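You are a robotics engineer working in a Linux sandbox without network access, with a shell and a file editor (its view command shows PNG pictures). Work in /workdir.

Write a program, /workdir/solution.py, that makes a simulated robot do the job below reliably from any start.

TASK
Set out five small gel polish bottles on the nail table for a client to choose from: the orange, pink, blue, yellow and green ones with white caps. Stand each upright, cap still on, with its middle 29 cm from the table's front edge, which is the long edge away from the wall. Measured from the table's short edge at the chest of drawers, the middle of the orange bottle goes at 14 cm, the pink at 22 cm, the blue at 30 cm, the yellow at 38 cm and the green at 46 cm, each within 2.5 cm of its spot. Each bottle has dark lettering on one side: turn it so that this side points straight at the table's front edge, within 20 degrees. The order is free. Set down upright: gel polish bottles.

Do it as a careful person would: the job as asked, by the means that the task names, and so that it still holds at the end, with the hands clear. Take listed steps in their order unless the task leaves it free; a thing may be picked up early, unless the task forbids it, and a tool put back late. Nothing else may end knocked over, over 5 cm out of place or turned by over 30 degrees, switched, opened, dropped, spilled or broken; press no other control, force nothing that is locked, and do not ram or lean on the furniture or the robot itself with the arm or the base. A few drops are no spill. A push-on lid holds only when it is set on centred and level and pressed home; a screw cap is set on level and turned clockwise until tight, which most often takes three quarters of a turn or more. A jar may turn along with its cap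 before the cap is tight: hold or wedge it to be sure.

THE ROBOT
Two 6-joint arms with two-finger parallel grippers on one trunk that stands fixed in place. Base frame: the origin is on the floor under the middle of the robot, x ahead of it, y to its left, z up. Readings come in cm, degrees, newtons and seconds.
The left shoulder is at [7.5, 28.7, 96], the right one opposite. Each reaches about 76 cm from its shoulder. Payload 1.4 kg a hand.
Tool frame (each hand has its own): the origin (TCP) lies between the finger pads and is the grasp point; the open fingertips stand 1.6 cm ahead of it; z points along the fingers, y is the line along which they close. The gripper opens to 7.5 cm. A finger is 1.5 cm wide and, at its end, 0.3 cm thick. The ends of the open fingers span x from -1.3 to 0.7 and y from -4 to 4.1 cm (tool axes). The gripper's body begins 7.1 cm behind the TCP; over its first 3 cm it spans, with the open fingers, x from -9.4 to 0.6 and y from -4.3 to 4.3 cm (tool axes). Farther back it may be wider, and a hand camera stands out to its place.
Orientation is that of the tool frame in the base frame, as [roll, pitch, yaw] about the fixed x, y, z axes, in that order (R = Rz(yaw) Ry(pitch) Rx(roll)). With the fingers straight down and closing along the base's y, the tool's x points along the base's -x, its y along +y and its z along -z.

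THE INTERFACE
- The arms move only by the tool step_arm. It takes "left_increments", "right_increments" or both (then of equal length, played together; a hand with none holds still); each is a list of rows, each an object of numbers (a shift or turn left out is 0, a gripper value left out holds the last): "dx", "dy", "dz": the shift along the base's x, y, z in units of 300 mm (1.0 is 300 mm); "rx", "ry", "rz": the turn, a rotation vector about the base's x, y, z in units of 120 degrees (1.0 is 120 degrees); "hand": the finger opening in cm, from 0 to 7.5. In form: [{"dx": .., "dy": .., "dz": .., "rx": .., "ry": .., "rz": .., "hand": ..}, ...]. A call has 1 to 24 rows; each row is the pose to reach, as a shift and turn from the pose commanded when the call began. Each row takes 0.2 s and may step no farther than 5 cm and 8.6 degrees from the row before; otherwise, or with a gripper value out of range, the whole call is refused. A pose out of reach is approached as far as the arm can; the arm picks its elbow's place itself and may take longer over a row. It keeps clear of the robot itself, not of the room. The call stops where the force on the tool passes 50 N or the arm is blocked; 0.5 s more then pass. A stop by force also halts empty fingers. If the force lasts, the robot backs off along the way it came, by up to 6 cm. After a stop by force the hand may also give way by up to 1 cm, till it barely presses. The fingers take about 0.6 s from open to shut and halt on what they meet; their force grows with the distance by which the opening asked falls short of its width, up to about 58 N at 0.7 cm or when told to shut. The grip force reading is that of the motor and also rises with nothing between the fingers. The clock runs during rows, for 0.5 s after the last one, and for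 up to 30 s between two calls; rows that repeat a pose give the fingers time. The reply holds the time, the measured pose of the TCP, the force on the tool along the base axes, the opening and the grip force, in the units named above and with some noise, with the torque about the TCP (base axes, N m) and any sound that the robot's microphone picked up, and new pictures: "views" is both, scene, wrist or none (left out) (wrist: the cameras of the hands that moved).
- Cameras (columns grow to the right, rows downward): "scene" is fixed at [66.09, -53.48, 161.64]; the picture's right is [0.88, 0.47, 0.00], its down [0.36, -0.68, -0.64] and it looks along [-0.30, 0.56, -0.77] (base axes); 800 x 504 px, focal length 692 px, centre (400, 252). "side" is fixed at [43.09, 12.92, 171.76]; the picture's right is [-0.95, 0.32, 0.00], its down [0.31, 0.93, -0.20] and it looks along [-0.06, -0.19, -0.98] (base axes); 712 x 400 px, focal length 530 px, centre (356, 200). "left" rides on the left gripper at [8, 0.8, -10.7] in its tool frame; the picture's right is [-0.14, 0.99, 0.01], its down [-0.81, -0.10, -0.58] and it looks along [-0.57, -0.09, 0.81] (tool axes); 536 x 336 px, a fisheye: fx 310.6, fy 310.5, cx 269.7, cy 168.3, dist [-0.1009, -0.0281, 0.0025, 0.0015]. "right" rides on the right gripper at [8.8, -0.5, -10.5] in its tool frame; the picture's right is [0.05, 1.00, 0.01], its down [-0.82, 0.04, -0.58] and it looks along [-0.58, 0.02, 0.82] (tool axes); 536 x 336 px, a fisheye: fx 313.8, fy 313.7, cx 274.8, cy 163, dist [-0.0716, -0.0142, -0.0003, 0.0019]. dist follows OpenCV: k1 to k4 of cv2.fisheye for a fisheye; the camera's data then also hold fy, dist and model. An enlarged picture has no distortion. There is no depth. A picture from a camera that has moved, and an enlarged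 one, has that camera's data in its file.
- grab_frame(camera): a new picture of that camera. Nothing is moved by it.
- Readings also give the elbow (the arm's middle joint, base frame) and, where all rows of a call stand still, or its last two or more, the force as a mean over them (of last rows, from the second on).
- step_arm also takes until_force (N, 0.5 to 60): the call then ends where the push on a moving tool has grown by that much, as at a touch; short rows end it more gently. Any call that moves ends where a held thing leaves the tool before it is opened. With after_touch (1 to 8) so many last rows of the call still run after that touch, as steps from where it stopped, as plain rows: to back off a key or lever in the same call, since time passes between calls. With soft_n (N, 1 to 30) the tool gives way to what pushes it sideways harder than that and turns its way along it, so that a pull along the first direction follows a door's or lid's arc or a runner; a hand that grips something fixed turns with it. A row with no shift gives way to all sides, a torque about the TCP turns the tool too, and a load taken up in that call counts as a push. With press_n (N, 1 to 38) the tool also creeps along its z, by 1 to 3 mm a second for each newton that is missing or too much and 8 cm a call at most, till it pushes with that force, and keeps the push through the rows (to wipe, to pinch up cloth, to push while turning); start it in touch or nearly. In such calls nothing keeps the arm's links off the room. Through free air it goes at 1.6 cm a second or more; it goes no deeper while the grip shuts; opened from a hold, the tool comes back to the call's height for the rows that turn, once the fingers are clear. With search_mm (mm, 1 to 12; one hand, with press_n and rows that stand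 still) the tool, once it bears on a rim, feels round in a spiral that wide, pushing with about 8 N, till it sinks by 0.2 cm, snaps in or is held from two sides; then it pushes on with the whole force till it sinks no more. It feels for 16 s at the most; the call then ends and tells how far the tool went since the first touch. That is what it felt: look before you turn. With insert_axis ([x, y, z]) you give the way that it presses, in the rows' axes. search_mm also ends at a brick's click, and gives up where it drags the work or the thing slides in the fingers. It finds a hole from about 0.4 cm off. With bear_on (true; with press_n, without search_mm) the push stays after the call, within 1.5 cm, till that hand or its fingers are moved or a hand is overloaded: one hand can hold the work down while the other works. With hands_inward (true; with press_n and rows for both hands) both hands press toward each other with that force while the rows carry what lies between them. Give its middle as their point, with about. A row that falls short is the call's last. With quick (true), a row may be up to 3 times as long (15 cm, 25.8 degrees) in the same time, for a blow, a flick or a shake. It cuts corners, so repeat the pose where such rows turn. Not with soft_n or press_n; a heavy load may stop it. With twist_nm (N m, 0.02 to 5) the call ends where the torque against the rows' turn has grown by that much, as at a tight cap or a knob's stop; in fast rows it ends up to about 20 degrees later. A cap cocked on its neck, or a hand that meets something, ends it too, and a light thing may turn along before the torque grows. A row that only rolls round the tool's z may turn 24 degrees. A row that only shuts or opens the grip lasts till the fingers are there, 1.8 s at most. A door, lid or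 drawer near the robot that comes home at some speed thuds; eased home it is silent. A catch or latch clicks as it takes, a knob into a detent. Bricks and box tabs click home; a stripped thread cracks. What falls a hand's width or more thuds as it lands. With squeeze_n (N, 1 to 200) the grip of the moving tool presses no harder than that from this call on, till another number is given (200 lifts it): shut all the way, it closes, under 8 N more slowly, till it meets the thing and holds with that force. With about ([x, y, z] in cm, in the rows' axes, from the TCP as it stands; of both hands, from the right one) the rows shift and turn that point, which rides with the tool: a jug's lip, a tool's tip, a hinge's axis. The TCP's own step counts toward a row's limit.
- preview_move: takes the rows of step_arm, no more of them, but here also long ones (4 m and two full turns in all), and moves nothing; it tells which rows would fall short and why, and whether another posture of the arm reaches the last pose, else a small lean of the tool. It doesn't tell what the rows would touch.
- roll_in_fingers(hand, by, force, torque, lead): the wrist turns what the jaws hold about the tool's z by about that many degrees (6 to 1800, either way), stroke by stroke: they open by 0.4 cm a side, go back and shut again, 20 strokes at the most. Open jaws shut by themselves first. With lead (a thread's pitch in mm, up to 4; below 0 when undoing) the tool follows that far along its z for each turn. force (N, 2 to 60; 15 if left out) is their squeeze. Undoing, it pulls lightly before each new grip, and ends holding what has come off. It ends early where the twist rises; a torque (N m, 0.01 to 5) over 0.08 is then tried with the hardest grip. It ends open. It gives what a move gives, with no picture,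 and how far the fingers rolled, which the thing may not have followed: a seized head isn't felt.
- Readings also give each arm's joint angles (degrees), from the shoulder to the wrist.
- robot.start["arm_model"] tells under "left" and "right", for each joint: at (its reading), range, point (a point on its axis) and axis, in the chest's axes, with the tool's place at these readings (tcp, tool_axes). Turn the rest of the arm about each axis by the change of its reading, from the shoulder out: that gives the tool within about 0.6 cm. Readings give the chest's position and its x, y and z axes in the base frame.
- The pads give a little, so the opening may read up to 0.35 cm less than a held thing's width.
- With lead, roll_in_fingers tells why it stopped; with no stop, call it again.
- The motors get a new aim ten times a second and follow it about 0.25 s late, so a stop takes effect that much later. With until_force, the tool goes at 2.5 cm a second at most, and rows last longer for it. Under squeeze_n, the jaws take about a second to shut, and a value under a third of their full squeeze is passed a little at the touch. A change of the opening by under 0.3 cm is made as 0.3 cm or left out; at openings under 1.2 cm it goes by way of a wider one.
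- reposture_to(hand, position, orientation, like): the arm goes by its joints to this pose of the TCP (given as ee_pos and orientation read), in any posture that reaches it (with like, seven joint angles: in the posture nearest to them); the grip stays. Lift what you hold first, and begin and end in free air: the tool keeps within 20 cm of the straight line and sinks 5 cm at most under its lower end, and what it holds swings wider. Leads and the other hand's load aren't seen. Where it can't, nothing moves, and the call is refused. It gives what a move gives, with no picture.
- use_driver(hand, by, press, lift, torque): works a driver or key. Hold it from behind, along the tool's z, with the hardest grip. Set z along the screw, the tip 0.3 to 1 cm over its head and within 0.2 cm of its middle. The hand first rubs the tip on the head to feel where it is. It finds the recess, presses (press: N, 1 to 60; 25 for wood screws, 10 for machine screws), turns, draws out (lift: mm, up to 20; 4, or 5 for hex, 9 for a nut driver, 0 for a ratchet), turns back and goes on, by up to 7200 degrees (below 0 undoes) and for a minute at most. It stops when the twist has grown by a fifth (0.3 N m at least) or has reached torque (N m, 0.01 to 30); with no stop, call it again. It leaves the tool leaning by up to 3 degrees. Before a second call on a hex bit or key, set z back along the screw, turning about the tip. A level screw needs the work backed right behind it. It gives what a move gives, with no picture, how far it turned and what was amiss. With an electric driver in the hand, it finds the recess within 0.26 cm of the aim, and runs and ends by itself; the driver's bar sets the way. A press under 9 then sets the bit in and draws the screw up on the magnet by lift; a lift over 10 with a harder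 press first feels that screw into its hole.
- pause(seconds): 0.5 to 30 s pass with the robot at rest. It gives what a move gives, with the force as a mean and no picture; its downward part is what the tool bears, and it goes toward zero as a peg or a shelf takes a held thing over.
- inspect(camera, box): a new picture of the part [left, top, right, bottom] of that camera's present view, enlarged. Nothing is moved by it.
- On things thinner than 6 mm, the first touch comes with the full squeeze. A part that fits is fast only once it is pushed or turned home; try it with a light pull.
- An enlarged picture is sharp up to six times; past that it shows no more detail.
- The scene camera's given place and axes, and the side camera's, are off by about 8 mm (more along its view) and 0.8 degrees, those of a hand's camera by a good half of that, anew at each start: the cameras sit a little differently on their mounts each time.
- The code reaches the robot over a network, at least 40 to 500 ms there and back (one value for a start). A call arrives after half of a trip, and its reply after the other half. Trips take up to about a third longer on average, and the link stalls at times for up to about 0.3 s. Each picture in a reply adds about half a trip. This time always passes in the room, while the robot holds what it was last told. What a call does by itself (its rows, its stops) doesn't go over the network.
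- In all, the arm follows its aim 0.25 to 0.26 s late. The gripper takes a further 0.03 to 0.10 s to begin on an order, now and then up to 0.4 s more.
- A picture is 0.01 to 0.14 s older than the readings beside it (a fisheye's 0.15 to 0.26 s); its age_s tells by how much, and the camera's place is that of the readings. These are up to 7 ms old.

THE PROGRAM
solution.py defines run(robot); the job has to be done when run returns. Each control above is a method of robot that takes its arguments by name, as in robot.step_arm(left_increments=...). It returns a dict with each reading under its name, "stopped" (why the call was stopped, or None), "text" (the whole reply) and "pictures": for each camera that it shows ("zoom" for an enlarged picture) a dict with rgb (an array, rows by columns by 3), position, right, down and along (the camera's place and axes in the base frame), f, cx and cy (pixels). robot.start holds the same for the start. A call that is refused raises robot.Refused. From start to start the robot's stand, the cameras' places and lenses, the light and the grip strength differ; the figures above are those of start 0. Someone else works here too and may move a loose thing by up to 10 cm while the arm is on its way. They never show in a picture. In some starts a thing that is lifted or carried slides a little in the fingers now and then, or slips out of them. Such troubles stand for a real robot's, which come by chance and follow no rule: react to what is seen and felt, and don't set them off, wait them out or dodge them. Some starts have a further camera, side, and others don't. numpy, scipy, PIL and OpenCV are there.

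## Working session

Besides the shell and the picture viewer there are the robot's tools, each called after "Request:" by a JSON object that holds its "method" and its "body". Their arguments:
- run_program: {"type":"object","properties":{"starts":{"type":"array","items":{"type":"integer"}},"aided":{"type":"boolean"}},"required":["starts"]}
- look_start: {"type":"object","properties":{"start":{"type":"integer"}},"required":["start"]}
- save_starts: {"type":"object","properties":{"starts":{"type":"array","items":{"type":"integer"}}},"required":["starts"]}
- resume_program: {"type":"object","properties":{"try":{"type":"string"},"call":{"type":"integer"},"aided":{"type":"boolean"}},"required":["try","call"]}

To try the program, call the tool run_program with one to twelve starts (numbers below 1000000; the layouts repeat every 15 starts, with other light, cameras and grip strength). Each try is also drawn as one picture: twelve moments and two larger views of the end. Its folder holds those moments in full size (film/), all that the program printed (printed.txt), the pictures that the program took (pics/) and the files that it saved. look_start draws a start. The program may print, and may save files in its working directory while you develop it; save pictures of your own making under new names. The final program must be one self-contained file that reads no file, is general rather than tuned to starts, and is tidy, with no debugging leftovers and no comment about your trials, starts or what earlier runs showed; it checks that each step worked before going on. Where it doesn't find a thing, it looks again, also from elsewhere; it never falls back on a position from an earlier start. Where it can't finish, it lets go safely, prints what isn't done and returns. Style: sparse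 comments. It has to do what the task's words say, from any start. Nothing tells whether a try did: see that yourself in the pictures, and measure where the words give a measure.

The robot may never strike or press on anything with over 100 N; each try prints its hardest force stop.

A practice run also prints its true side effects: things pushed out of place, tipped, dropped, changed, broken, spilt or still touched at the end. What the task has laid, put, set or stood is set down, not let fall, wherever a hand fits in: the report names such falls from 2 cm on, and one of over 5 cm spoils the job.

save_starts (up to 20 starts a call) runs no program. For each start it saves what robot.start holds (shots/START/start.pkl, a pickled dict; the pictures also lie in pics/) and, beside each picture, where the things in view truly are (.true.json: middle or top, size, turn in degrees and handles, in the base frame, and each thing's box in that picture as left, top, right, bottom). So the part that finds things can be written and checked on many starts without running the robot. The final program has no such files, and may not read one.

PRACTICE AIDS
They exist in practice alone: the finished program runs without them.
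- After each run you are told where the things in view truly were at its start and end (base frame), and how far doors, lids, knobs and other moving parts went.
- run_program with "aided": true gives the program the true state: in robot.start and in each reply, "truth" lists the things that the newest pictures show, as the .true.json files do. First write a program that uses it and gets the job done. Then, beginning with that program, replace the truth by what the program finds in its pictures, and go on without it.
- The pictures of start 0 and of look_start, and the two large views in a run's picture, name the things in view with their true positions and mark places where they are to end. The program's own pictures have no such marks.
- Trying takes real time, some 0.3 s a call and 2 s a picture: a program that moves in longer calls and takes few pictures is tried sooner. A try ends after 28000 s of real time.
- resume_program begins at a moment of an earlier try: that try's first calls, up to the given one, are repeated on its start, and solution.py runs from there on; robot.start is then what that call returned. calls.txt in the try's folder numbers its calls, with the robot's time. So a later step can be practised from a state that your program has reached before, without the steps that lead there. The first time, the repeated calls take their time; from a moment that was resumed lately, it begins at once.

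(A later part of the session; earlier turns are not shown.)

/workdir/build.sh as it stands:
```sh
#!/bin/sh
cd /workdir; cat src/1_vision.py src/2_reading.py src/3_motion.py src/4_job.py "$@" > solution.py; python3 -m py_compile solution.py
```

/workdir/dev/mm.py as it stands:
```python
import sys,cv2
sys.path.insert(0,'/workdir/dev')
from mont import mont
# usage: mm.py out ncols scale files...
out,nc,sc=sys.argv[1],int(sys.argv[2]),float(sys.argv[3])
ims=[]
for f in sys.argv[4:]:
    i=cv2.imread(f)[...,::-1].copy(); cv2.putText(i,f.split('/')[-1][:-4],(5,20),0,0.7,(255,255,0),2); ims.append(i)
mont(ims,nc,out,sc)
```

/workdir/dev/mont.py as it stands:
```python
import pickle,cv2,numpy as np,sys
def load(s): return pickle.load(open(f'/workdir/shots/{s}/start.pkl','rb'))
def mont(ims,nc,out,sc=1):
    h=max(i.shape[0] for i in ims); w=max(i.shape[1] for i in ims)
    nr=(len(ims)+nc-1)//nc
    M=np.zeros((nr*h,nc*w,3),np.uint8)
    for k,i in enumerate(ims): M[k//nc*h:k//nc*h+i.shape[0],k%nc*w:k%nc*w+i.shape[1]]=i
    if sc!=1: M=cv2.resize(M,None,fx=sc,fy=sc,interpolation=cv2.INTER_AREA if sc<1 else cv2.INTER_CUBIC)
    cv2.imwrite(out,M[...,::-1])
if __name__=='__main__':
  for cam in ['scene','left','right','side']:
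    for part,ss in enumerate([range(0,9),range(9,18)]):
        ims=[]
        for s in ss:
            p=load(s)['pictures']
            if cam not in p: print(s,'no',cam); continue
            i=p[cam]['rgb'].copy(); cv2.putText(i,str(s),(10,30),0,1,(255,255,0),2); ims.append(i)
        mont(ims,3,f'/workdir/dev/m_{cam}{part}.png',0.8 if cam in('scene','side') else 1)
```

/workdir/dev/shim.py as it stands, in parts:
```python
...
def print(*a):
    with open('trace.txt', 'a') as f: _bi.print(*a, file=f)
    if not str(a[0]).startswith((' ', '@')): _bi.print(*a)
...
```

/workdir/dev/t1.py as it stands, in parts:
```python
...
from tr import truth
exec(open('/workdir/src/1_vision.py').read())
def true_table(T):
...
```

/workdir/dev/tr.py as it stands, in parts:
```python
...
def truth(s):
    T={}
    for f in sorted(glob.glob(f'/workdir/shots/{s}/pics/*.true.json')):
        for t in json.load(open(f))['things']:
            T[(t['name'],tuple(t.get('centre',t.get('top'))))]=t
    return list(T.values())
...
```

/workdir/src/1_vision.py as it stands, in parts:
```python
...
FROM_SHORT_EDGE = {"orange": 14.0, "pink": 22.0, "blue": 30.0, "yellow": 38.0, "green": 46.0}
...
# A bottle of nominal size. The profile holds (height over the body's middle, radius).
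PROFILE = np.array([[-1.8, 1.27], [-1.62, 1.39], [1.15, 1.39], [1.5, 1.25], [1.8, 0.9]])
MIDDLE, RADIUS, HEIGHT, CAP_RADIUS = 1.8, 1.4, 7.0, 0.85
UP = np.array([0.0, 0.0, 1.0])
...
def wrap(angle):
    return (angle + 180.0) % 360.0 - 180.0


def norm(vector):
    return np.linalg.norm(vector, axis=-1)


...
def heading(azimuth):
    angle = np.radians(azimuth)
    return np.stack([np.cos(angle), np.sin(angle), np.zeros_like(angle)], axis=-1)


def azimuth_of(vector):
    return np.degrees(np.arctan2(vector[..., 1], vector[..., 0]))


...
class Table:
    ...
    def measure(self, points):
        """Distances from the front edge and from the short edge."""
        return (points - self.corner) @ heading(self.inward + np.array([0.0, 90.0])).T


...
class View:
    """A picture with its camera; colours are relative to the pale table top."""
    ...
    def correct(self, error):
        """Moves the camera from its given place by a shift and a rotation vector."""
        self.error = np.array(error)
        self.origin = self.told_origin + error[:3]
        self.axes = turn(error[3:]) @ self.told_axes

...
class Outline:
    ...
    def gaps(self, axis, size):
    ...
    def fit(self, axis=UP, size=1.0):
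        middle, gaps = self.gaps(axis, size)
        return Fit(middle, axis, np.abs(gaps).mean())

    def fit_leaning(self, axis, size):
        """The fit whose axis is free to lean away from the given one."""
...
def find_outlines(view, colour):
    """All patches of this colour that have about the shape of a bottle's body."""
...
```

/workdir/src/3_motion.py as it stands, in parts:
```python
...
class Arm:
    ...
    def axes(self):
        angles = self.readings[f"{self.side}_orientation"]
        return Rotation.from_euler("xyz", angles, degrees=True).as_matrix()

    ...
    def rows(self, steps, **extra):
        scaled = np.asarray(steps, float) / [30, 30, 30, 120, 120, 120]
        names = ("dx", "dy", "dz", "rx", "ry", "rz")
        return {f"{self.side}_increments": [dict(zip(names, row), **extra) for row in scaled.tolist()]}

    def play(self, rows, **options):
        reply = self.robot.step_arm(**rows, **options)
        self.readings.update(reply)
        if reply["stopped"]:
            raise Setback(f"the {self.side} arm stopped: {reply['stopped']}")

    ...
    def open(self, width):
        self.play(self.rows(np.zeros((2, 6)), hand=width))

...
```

View /workdir/runs/006_start0/film.png

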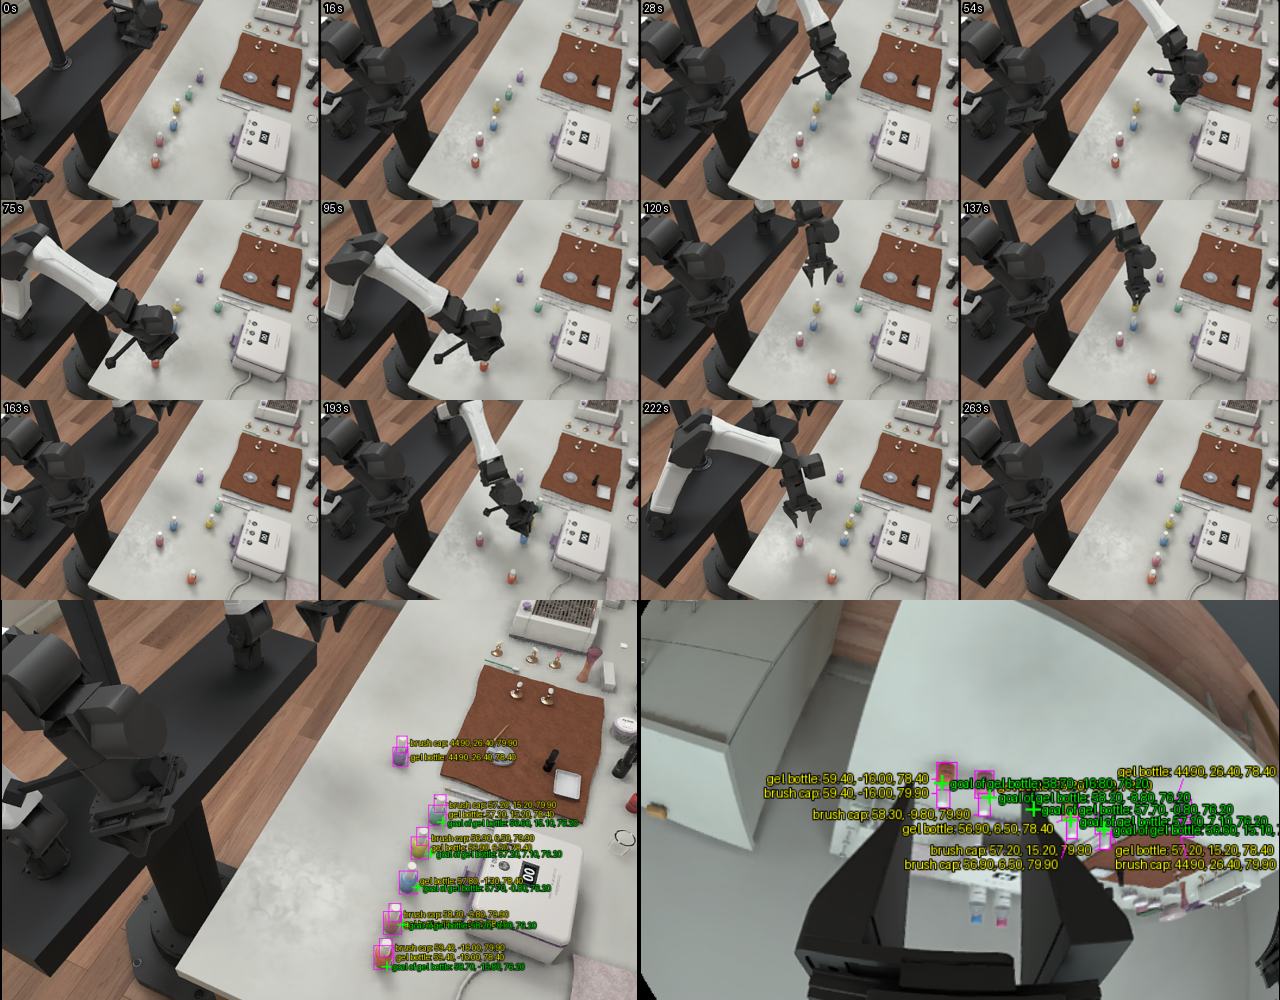

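```bash
cd /workdir; grep -E '#(6[6-9]|7[0-9]) ' runs/006_start0/trace.txt | cut -c1-150; cat > dev/lg.py <<'E'
import pickle,sys,glob,json,cv2,numpy as np
def log(run): 
    L=pickle.load(open(f'{run}/log.pkl','rb')); calls=[l for l in L if l[0]!='enlarge']; return calls,[l[1] for l in L if l[0]=='enlarge']
def pic(run,n,cam):
    p=json.load(open(f'{run}/pics/{n:03d}_{cam}.json')); p['rgb']=cv2.imread(f'{run}/pics/{n:03d}_{cam}.png')[...,::-1].copy(); return p
if __name__=='__main__':
    calls,_=log(sys.argv[1]); prev=set()
    for n in range(0,int(sys.argv[3])+1):
        T=calls[n][2].get('truth') or []
        now={(t['name'][:3],*t['centre'],t['yaw'],t['tilt']) for t in T if t['name'] in('gel bottle','brush cap')}
        if now-prev and n>=int(sys.argv[2]): print(n,sorted(now-prev))
        prev|=now
E
python3 dev/lg.py runs/006_start0 60 90; grep in_hand runs/006_start0/trace.txt;  python3 dev/mm.py dev/v.png 3 0.7 runs/006_start0/pics/0{68,75,80}_zoom.png
```

```text
   #67 89.1 r d [0. 0. 0.] [46.77, -16.39, 81.37] [-179.9, 29.8, -125.2] F [0.5, 0.7, 0.5] 1.58 15.3 
   #69 91.1 r d [0.  0.  1.3] [46.22, -16.51, 81.45] [179.1, 28.7, -125.6] F [-0.4, -0.8, -3.7] 1.58 15.9 
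   #70 92.6 r d [0.55 0.12 1.22] [46.71, -16.39, 82.6] [179.8, 29.3, -125.3] F [-0.2, -0.2, -2.6] 1.58 17.0 
   #71 94.9 r d [ 3.04 -0.06  0.03] [49.82, -16.38, 83.69] [-179.5, 30.6, -139.1] F [-4.6, -1.6, 0.3] 1.43 17.2 
   #72 96.8 r d [ 2.96 -0.12 -1.02] [53.57, -16.28, 83.61] [-179.5, 31.7, -153.1] F [-5.0, -1.9, 1.1] 1.43 17.5 
   #73 98.5 r d [ 2.61 -0.17 -0.47] [56.65, -16.42, 83.62] [179.5, 31.9, -167.8] F [-5.8, -1.2, 1.6] 1.43 17.5 
   #74 100.1 r d [ 2.15 -0.2  -0.95] [59.45, -16.49, 83.69] [179.1, 31.3, 177.0] F [0.5, 0.1, 3.7] 1.43 17.2 
   #76 102.1 r d [-0.23 -0.11 -0.35] [59.49, -16.51, 83.67] [179.3, 30.9, 177.1] F [-5.6, -1.7, 4.5] 1.43 17.5 
   #77 103.6 r d [-0.26 -0.1  -0.35] [59.56, -16.44, 83.67] [179.3, 31.4, 177.2] F [0.4, 0.7, 5.7] 1.43 16.9 
   #78 105.1 r d [0. 0. 0.] [58.25, -16.84, 81.8] [-179.4, 28.0, 177.8] F [-2.9, -0.7, 1.6] 4.64 0.0 
   #79 107.3 r d [-1.5   0.06  5.88] [55.83, -17.17, 85.33] [-178.5, 24.9, 178.3] F [-0.1, 0.4, -2.5] 4.64 0.0 
67 [('bru', 46.6, -16.5, 80.0, -26.0, 0), ('gel', 46.6, -16.5, 78.4, -26.0, 0)]
69 [('bru', 46.0, -16.7, 80.0, -26.0, 1), ('gel', 46.0, -16.7, 78.4, -26.0, 1)]
70 [('bru', 46.5, -16.6, 81.2, -27.0, 1), ('gel', 46.5, -16.6, 79.6, -27.0, 1)]
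71 [('bru', 49.8, -16.3, 80.0, -47.0, 4), ('gel', 49.7, -16.3, 78.5, -47.0, 4)]
72 [('bru', 53.6, -16.1, 80.0, -61.0, 2), ('gel', 53.5, -16.1, 78.5, -61.0, 2)]
73 [('bru', 56.7, -16.1, 80.0, -75.0, 3), ('gel', 56.6, -16.1, 78.5, -75.0, 3)]
74 [('bru', 59.5, -16.2, 80.0, -90.0, 4), ('gel', 59.4, -16.1, 78.5, -90.0, 4)]
77 [('bru', 59.6, -16.1, 80.0, -91.0, 5), ('gel', 59.5, -16.1, 78.5, -91.0, 5)]
78 [('bru', 59.4, -16.0, 79.9, -91.0, 0), ('gel', 59.4, -16.0, 78.4, -91.0, 0)]
@31 in_hand: [1.88 0.14 3.4 ] [-0.35 -0.03 -0.93] 0.042 (0.0s)
@38 in_hand: [1.85 0.11 3.41] [-0.35 -0.03 -0.93] 0.037 (0.0s)
@68 in_hand: [1.97 0.17 3.24] [-0.49 -0.04 -0.87] 0.036 (0.0s)
@75 in_hand: [3.27 0.21 4.96] [-0.49 -0.04 -0.87] 0.037 (0.0s)
@100 in_hand: [ 2.28 -0.09  3.07] [-0.6   0.02 -0.8 ] 0.036 (0.0s)
@107 in_hand: [ 2.21 -0.08  3.17] [-0.6   0.04 -0.8 ] 0.033 (0.0s)
@131 in_hand: [ 2.75 -0.13  2.77] [-0.8   0.02 -0.59] 0.032 (0.0s)
@139 in_hand: [ 2.73 -0.11  2.74] [-0.81  0.03 -0.58] 0.030 (0.0s)
@164 in_hand: [ 2.07 -0.1   3.22] [-0.61  0.04 -0.79] 0.034 (0.0s)
@171 in_hand: [ 1.99 -0.06  3.34] [-0.63  0.04 -0.78] 0.030 (0.0s)[ WARN:0@0.007] global loadsave.cpp:275 findDecoder imread_('runs/006_start0/pics/068_zoom.png'): can't open/read file: check file path/integrity
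Traceback (most recent call last):
  File "/workdir/dev/mm.py", line 8, in <module>
    i=cv2.imread(f)[...,::-1].copy(); cv2.putText(i,f.split('/')[-1][:-4],(5,20),0,0.7,(255,255,0),2); ims.append(i)
      ~~~~~~~~~~~~~^^^^^^^^^^
TypeError: 'NoneType' object is not subscriptable
```

View /workdir/dev/v.png

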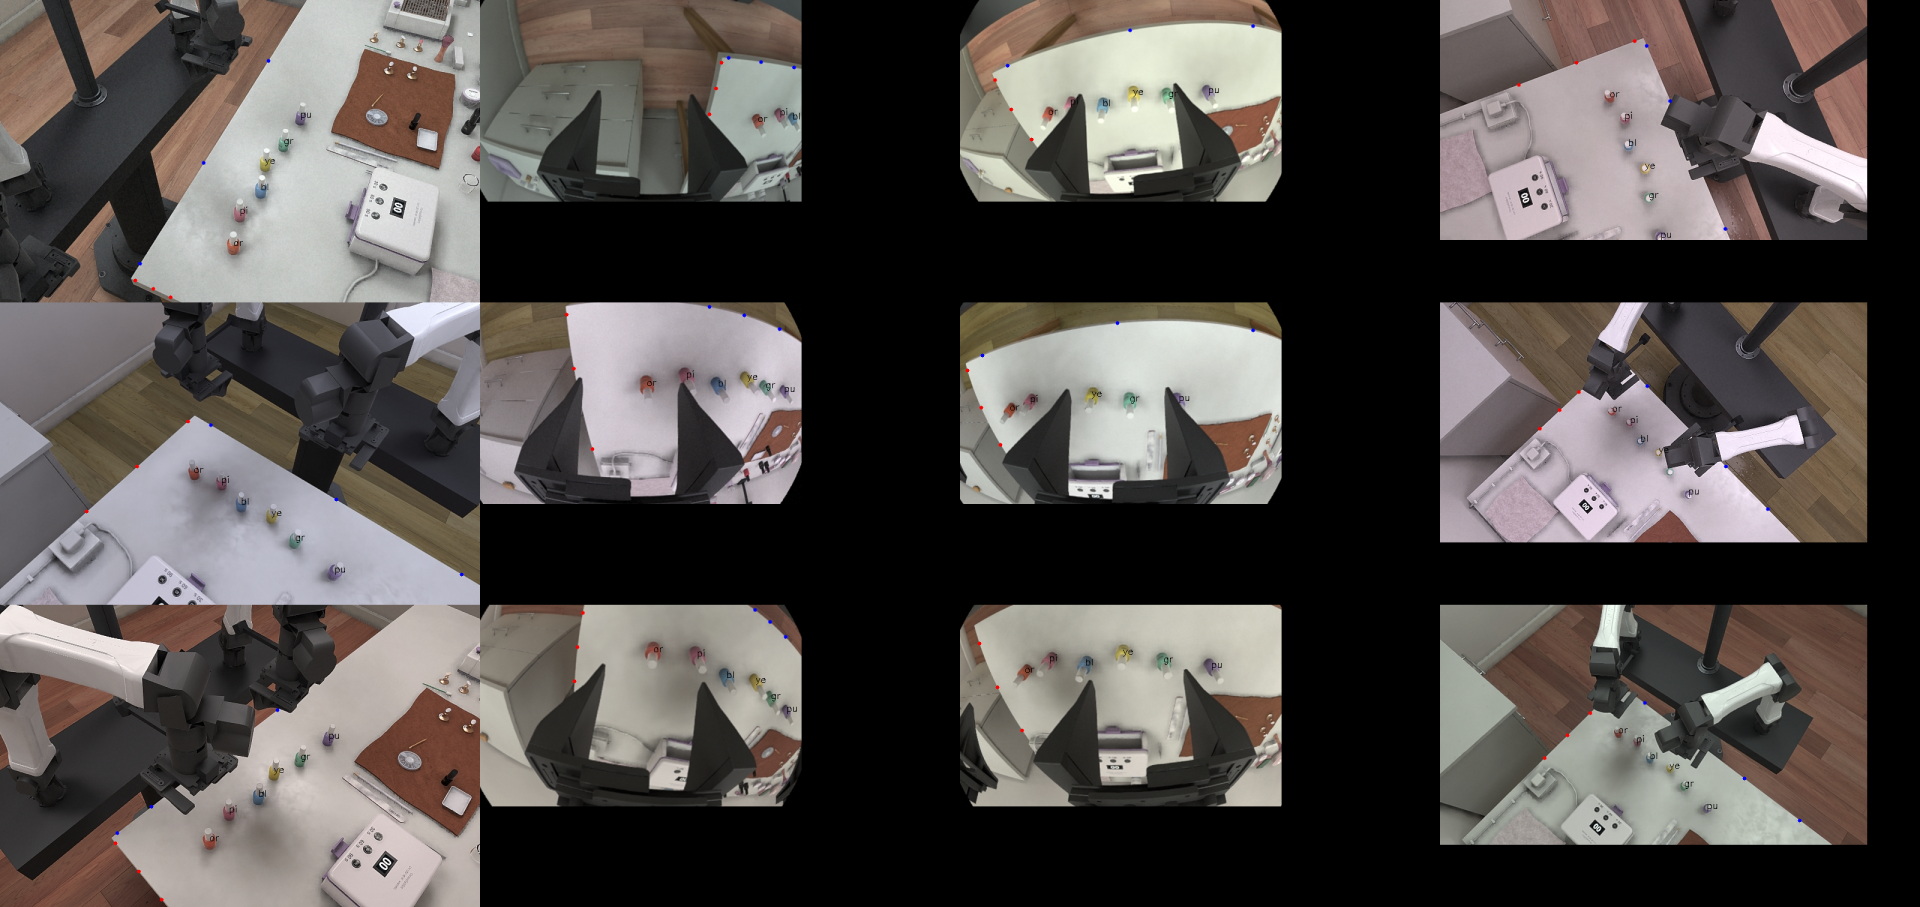

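```bash
cd /workdir; ls runs/006_start0/pics/*.png | xargs -n1 basename | tr '\n' ' ' | sed 's/.png//g'; echo; cat > dev/fr.py <<'E'
import sys; sys.path.insert(0,'/workdir/dev')
from lg import *; from kin import *
import matplotlib; matplotlib.use('Agg'); import matplotlib.pyplot as plt
runs=sys.argv[1:]
fig,ax=plt.subplots(2*len(runs),6,figsize=(18,2.6*2*len(runs)))
for ri,run in enumerate(runs):
  calls,_=log(run)
  for si,S in enumerate(('left','right')):
    def rd(r): return np.array(r[S+'_ee_pos']),Rot.from_euler('xyz',r[S+'_orientation'],degrees=True).as_matrix()
    p,R=rd(calls[0][2]); qprev=ik(S,p,R)[0]; X=[];Y=[]
    for name,kw,r in calls[1:]:
        if name=='step_arm' and S+'_increments' in kw:
            if r['stopped']: break
            w=kw[S+'_increments'][-1]; p=p+30*np.array([w['dx'],w['dy'],w['dz']]); R=Rot.from_rotvec(120*np.array([w['rx'],w['ry'],w['rz']]),degrees=True).as_matrix()@R
            qc=ik(S,p,R)[0]; q=ik(S,*rd(r))[0]
            if qc is None: print('out of reach'); continue
            X.append(q-qprev); Y.append(qc-q); qprev=q
    X=np.array(X);Y=np.array(Y)
    for j in range(6): a=ax[2*ri+si,j]; a.scatter(np.arcsinh(X[:,j]*2),Y[:,j],c=np.arange(len(X)),s=12); a.grid(); a.set_title(f'{S} j{j+1}',fontsize=8)
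plt.tight_layout(); plt.savefig('/workdir/dev/v.png',dpi=80)
E
python3 dev/fr.py runs/006_start0
```

```text
000_left 000_right 000_scene 000_side 004_scene 005_right 006_left 007_side 008_zoom 009_zoom 010_zoom 011_zoom 012_zoom 014_zoom 015_zoom 016_zoom 017_zoom 018_zoom 025_scene 026_zoom 031_zoom 034_zoom 037_zoom 046_zoom 057_zoom 060_scene 061_right 062_left 063_side 069_scene 070_zoom 075_zoom 078_zoom 081_zoom 090_zoom 096_zoom 099_scene 100_right 101_left 102_side 108_scene 109_zoom 112_zoom 116_zoom 118_zoom 127_zoom 136_zoom 140_scene 141_right 142_left 143_side 149_scene 150_zoom 152_zoom 154_zoom 164_zoom 174_zoom 177_scene 178_right 179_left 180_side 185_scene 186_zoom 188_zoom 190_zoom 198_zoom 209_zoom 212_scene 213_right 214_left 215_side Traceback (most recent call last):
  File "/workdir/dev/fr.py", line 3, in <module>
    import matplotlib; matplotlib.use('Agg'); import matplotlib.pyplot as plt
    ^^^^^^^^^^^^^^^^^
ModuleNotFoundError: No module named 'matplotlib'
```

View /workdir/dev/v.png

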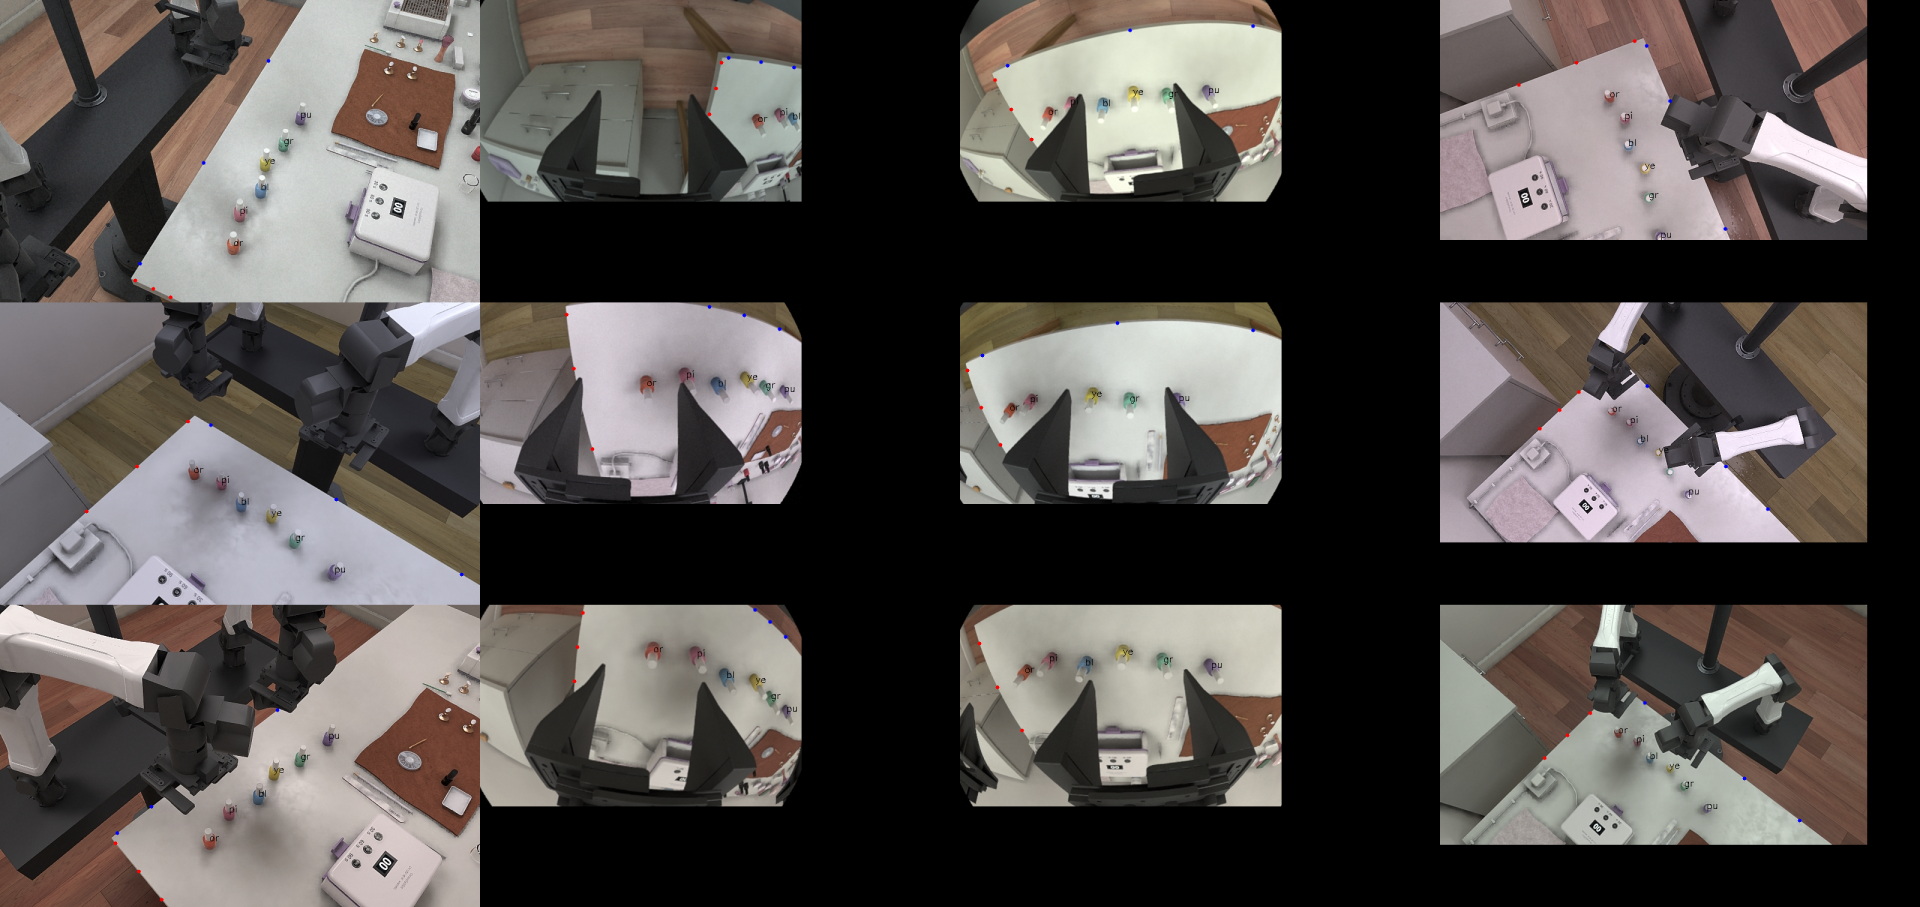

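```bash
cd /workdir
python3 - <<'E'
p='/workdir/dev/lg.py'; s=open(p).read()
a=s.index('def pic('); b=s.index("if __name__")
s=s[:a]+'''import functools
@functools.lru_cache(None)
def files(run):
    calls,_=log(run); ns=[n for n,c in enumerate(calls) if n and c[2]['pictures']]
    F=sorted({f.split('/')[-1].split('_')[0] for f in glob.glob(f'{run}/pics/*.png')},key=int)[1:]
    return {n:f'{run}/pics/{f}_{list(calls[n][2]["pictures"])[0]}' for n,f in zip(ns,F)}
def pic(run,n):
    f=files(run)[n]; p=json.load(open(f+'.json')); p['rgb']=cv2.imread(f+'.png')[...,::-1].copy(); return p
def src(g):
    exec(''.join(open(f).read() for f in sorted(glob.glob('/workdir/src/*.py'))),g)
'''+s[b:]
open(p,'w').write(s)
p='/workdir/dev/fr.py'; s=open(p).read()
s='\n'.join(l for l in s.split('\n') if 'plt' not in l and 'a.scatter' not in l)
s+='''    print(run[-8:],S,*['j%d %s|%s'%(j+1,*['%.2f~%.2f'%(np.median(Y[m,j]),1.5*np.median(abs(Y[m,j]-np.median(Y[m,j])))) for m in (X[:,j]<-.5,X[:,j]>.5)]) for j in range(6)])
'''
open(p,'w').write(s)
E
cat > dev/show.py <<'E'
import sys; sys.path.insert(0,'/workdir/dev')
from lg import *; from mont import mont
ims=[]
for n in sys.argv[4:]:
    i=pic(sys.argv[1],int(n))['rgb']; cv2.putText(i,n,(5,25),0,0.9,(255,255,0),2); ims.append(i)
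mont(ims,int(sys.argv[2]),'/workdir/dev/v.png',float(sys.argv[3]))
E
python3 dev/fr.py runs/006_start0
cat > dev/prof.py <<'E'
import sys; sys.path.insert(0,'/workdir/dev')
from lg import *; src(globals())
O=[]
for run in sys.argv[1:]:
    calls,E=log(run)
    for e in E:
        if calls[e['n']][0]!='inspect': continue
        v=View(e['camera'],pic(run,e['n'])); v.correct(e['error']); o=find_outlines(v,e['colour'])
        T=[t for t in calls[e['n']][2]['truth'] if t['name']=='gel bottle']
        if not o or not T: continue
        o=min(o,key=lambda o:norm(o.fit().middle-e['middle'])); t=min(T,key=lambda t:norm(np.array(t['centre'])-e['middle']))
        k=[t for t in calls[0][2]['truth'] if t['name']=='nail table'][0]['size'][0]/144
        if o.whole and t['tilt']<5: O.append((o,np.array(t['centre'])-[0,0,.45*k],k))
print(len(O))
def res(x,show=False):
    global PROFILE
    PROFILE=np.array([[-x[0],x[1]],[x[2],x[3]],[x[4],x[5]],[x[6],x[7]],[x[0],x[8]]]); R=[]; S=[];M=[]
    for (o,m,k),a in zip(O,AX):
        c,g=o.gaps(a,k); d=norm(m-o.view.origin); R+=[g,[(norm(c-o.view.origin)/d-1)*(3 if d>30 else .3)]]; S.append((d,norm(c-o.view.origin)/d,abs(g).mean()))
    if show:
        S=np.array(S)
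        for m in (S[:,0]<25,(S[:,0]>25)&(S[:,0]<70),S[:,0]>70):
            if m.any(): print(m.sum(),'dist ratio',S[m,1].mean().round(3),S[m,1].std().round(3),'misfit',np.percentile(S[m,2],[50,90,100]).round(3))
    return np.concatenate(R)
x=np.array([1.8,1.27,-1.62,1.39,1.15,1.39,1.5,1.25,.9])
for it in range(3):
    AX=[o.fit_leaning(UP,k).axis if norm(m-o.view.origin)<25 else UP for o,m,k in O]
    x=least_squares(res,x,loss='soft_l1',f_scale=.01,max_nfev=15).x
res(x,True); print(PROFILE.round(2).tolist())
E
python3 dev/prof.py runs/006_start0
```

```text
6_start0 left j1 -0.28~0.10|0.18~0.11 j2 -0.69~0.15|0.58~0.11 j3 -0.75~0.32|-0.08~0.34 j4 -0.20~0.40|0.26~0.30 j5 -0.17~0.07|0.52~0.16 j6 -0.29~0.11|0.28~0.17
6_start0 right j1 -0.30~0.14|0.02~0.12 j2 -0.87~0.31|0.75~0.42 j3 -0.46~0.60|0.40~0.29 j4 -0.45~0.26|0.48~0.42 j5 -0.27~0.29|0.45~0.32 j6 -0.53~0.07|0.18~0.10
35
26 dist ratio 0.76 0.008 misfit [0.011 0.014 0.021]
7 dist ratio 0.743 0.003 misfit [0.014 0.016 0.016]
2 dist ratio 0.738 0.006 misfit [0.023 0.025 0.026]
[[-1.24, 0.98], [-1.3, 0.95], [0.9, 1.04], [1.15, 1.0], [1.24, 0.94]]
```

```bash
cd /workdir; python3 - <<'E'
p='/workdir/dev/prof.py'; s=open(p).read()
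s=s.replace("[x[4],x[5]],[x[6],x[7]],[x[0],x[8]]","[x[4],1.4],[x[5],x[6]],[x[7],x[8]],[x[0],0.85]").replace("(3 if d>30 else .3)","0").replace("x=np.array([1.8,1.27,-1.62,1.39,1.15,1.39,1.5,1.25,.9])","x=np.array([1.85,1.22,-1.7,1.32,1.,1.4,1.35,1.6,1.2])")
open(p,'w').write(s)
E
python3 dev/prof.py runs/006_start0
```

```text
35
26 dist ratio 1.009 0.01 misfit [0.013 0.018 0.028]
7 dist ratio 0.989 0.004 misfit [0.018 0.02  0.022]
2 dist ratio 0.983 0.008 misfit [0.032 0.034 0.035]
[[-1.75, 1.27], [-1.7, 1.3], [0.7, 1.4], [1.44, 1.35], [1.6, 1.28], [1.75, 0.85]]
```

```bash
cd /workdir; python3 - <<'E'
p='/workdir/src/1_vision.py'; s=open(p).read()
s=s.replace("PROFILE = np.array([[-1.8, 1.27], [-1.62, 1.39], [1.15, 1.39], [1.5, 1.25], [1.8, 0.9]])","PROFILE = np.array([[-1.77, 1.27], [-1.7, 1.31], [0.7, 1.41], [1.44, 1.36], [1.61, 1.28],\n                    [1.77, 0.85]])")
open(p,'w').write(s)
E
./build.sh dev/shim.py
cat > dev/ev.py <<'E'
import sys; sys.path.insert(0,'/workdir/dev')
from lg import *; src(globals())
import re
def true_table(T):
    t=[t for t in T if t['name']=='nail table'][0]; k=t['size'][0]/144
    B=sorted([np.array(b['centre']) for b in T if b['name']=='gel bottle'],key=lambda c:c[1])
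    inward=azimuth_of(B[0]-np.array(t['top']))-azimuth_of(np.array([-29.1,-60.0]))
    return Table(np.array(t['top'])-46.1*k*heading(inward)-75*k*heading(inward+90),inward),k
if __name__=='__main__':
  from tr import truth
  for run in sys.argv[1:]:
    calls,_=log(run); s=int(run.rstrip('/').split('start')[-1]); tb,k=true_table(truth(s%15)); out=[]
    if calls[0][2].get('truth'):
        last=max(n for n,c in enumerate(calls) if c[0]=='step_arm')
        B={tuple(t['centre']):t for c in calls[last:] for t in c[2].get('truth',[]) if t['name']=='gel bottle' and c[2]['pictures']}
        for c,al in FROM_SHORT_EDGE.items():
            t=min(B.values(),key=lambda t:norm(tb.measure(np.array(t['centre']))-[29,al])); e=tb.measure(np.array(t['centre']))-[29,al]
            out.append('%.1f,%.1f/%d%s'%(*e,round(wrap(t['yaw']+90-tb.inward)),' TILT' if t['tilt']>3 else ''))
    tr=open(run+'/trace.txt').read()
    print(run[5:],'t',[c[2]['t'] for c in calls if 't' in c[2]][-1],'moves',tr.count('choose:'),'k %.3f'%k,re.findall(r'size \S+',tr)[-1:],*out)
    for l in tr.split('\n'):
        if l and l[0] not in ' @' and not l.startswith('All five'): print('     ',l[:170])
E
```

```text
(no output)
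```

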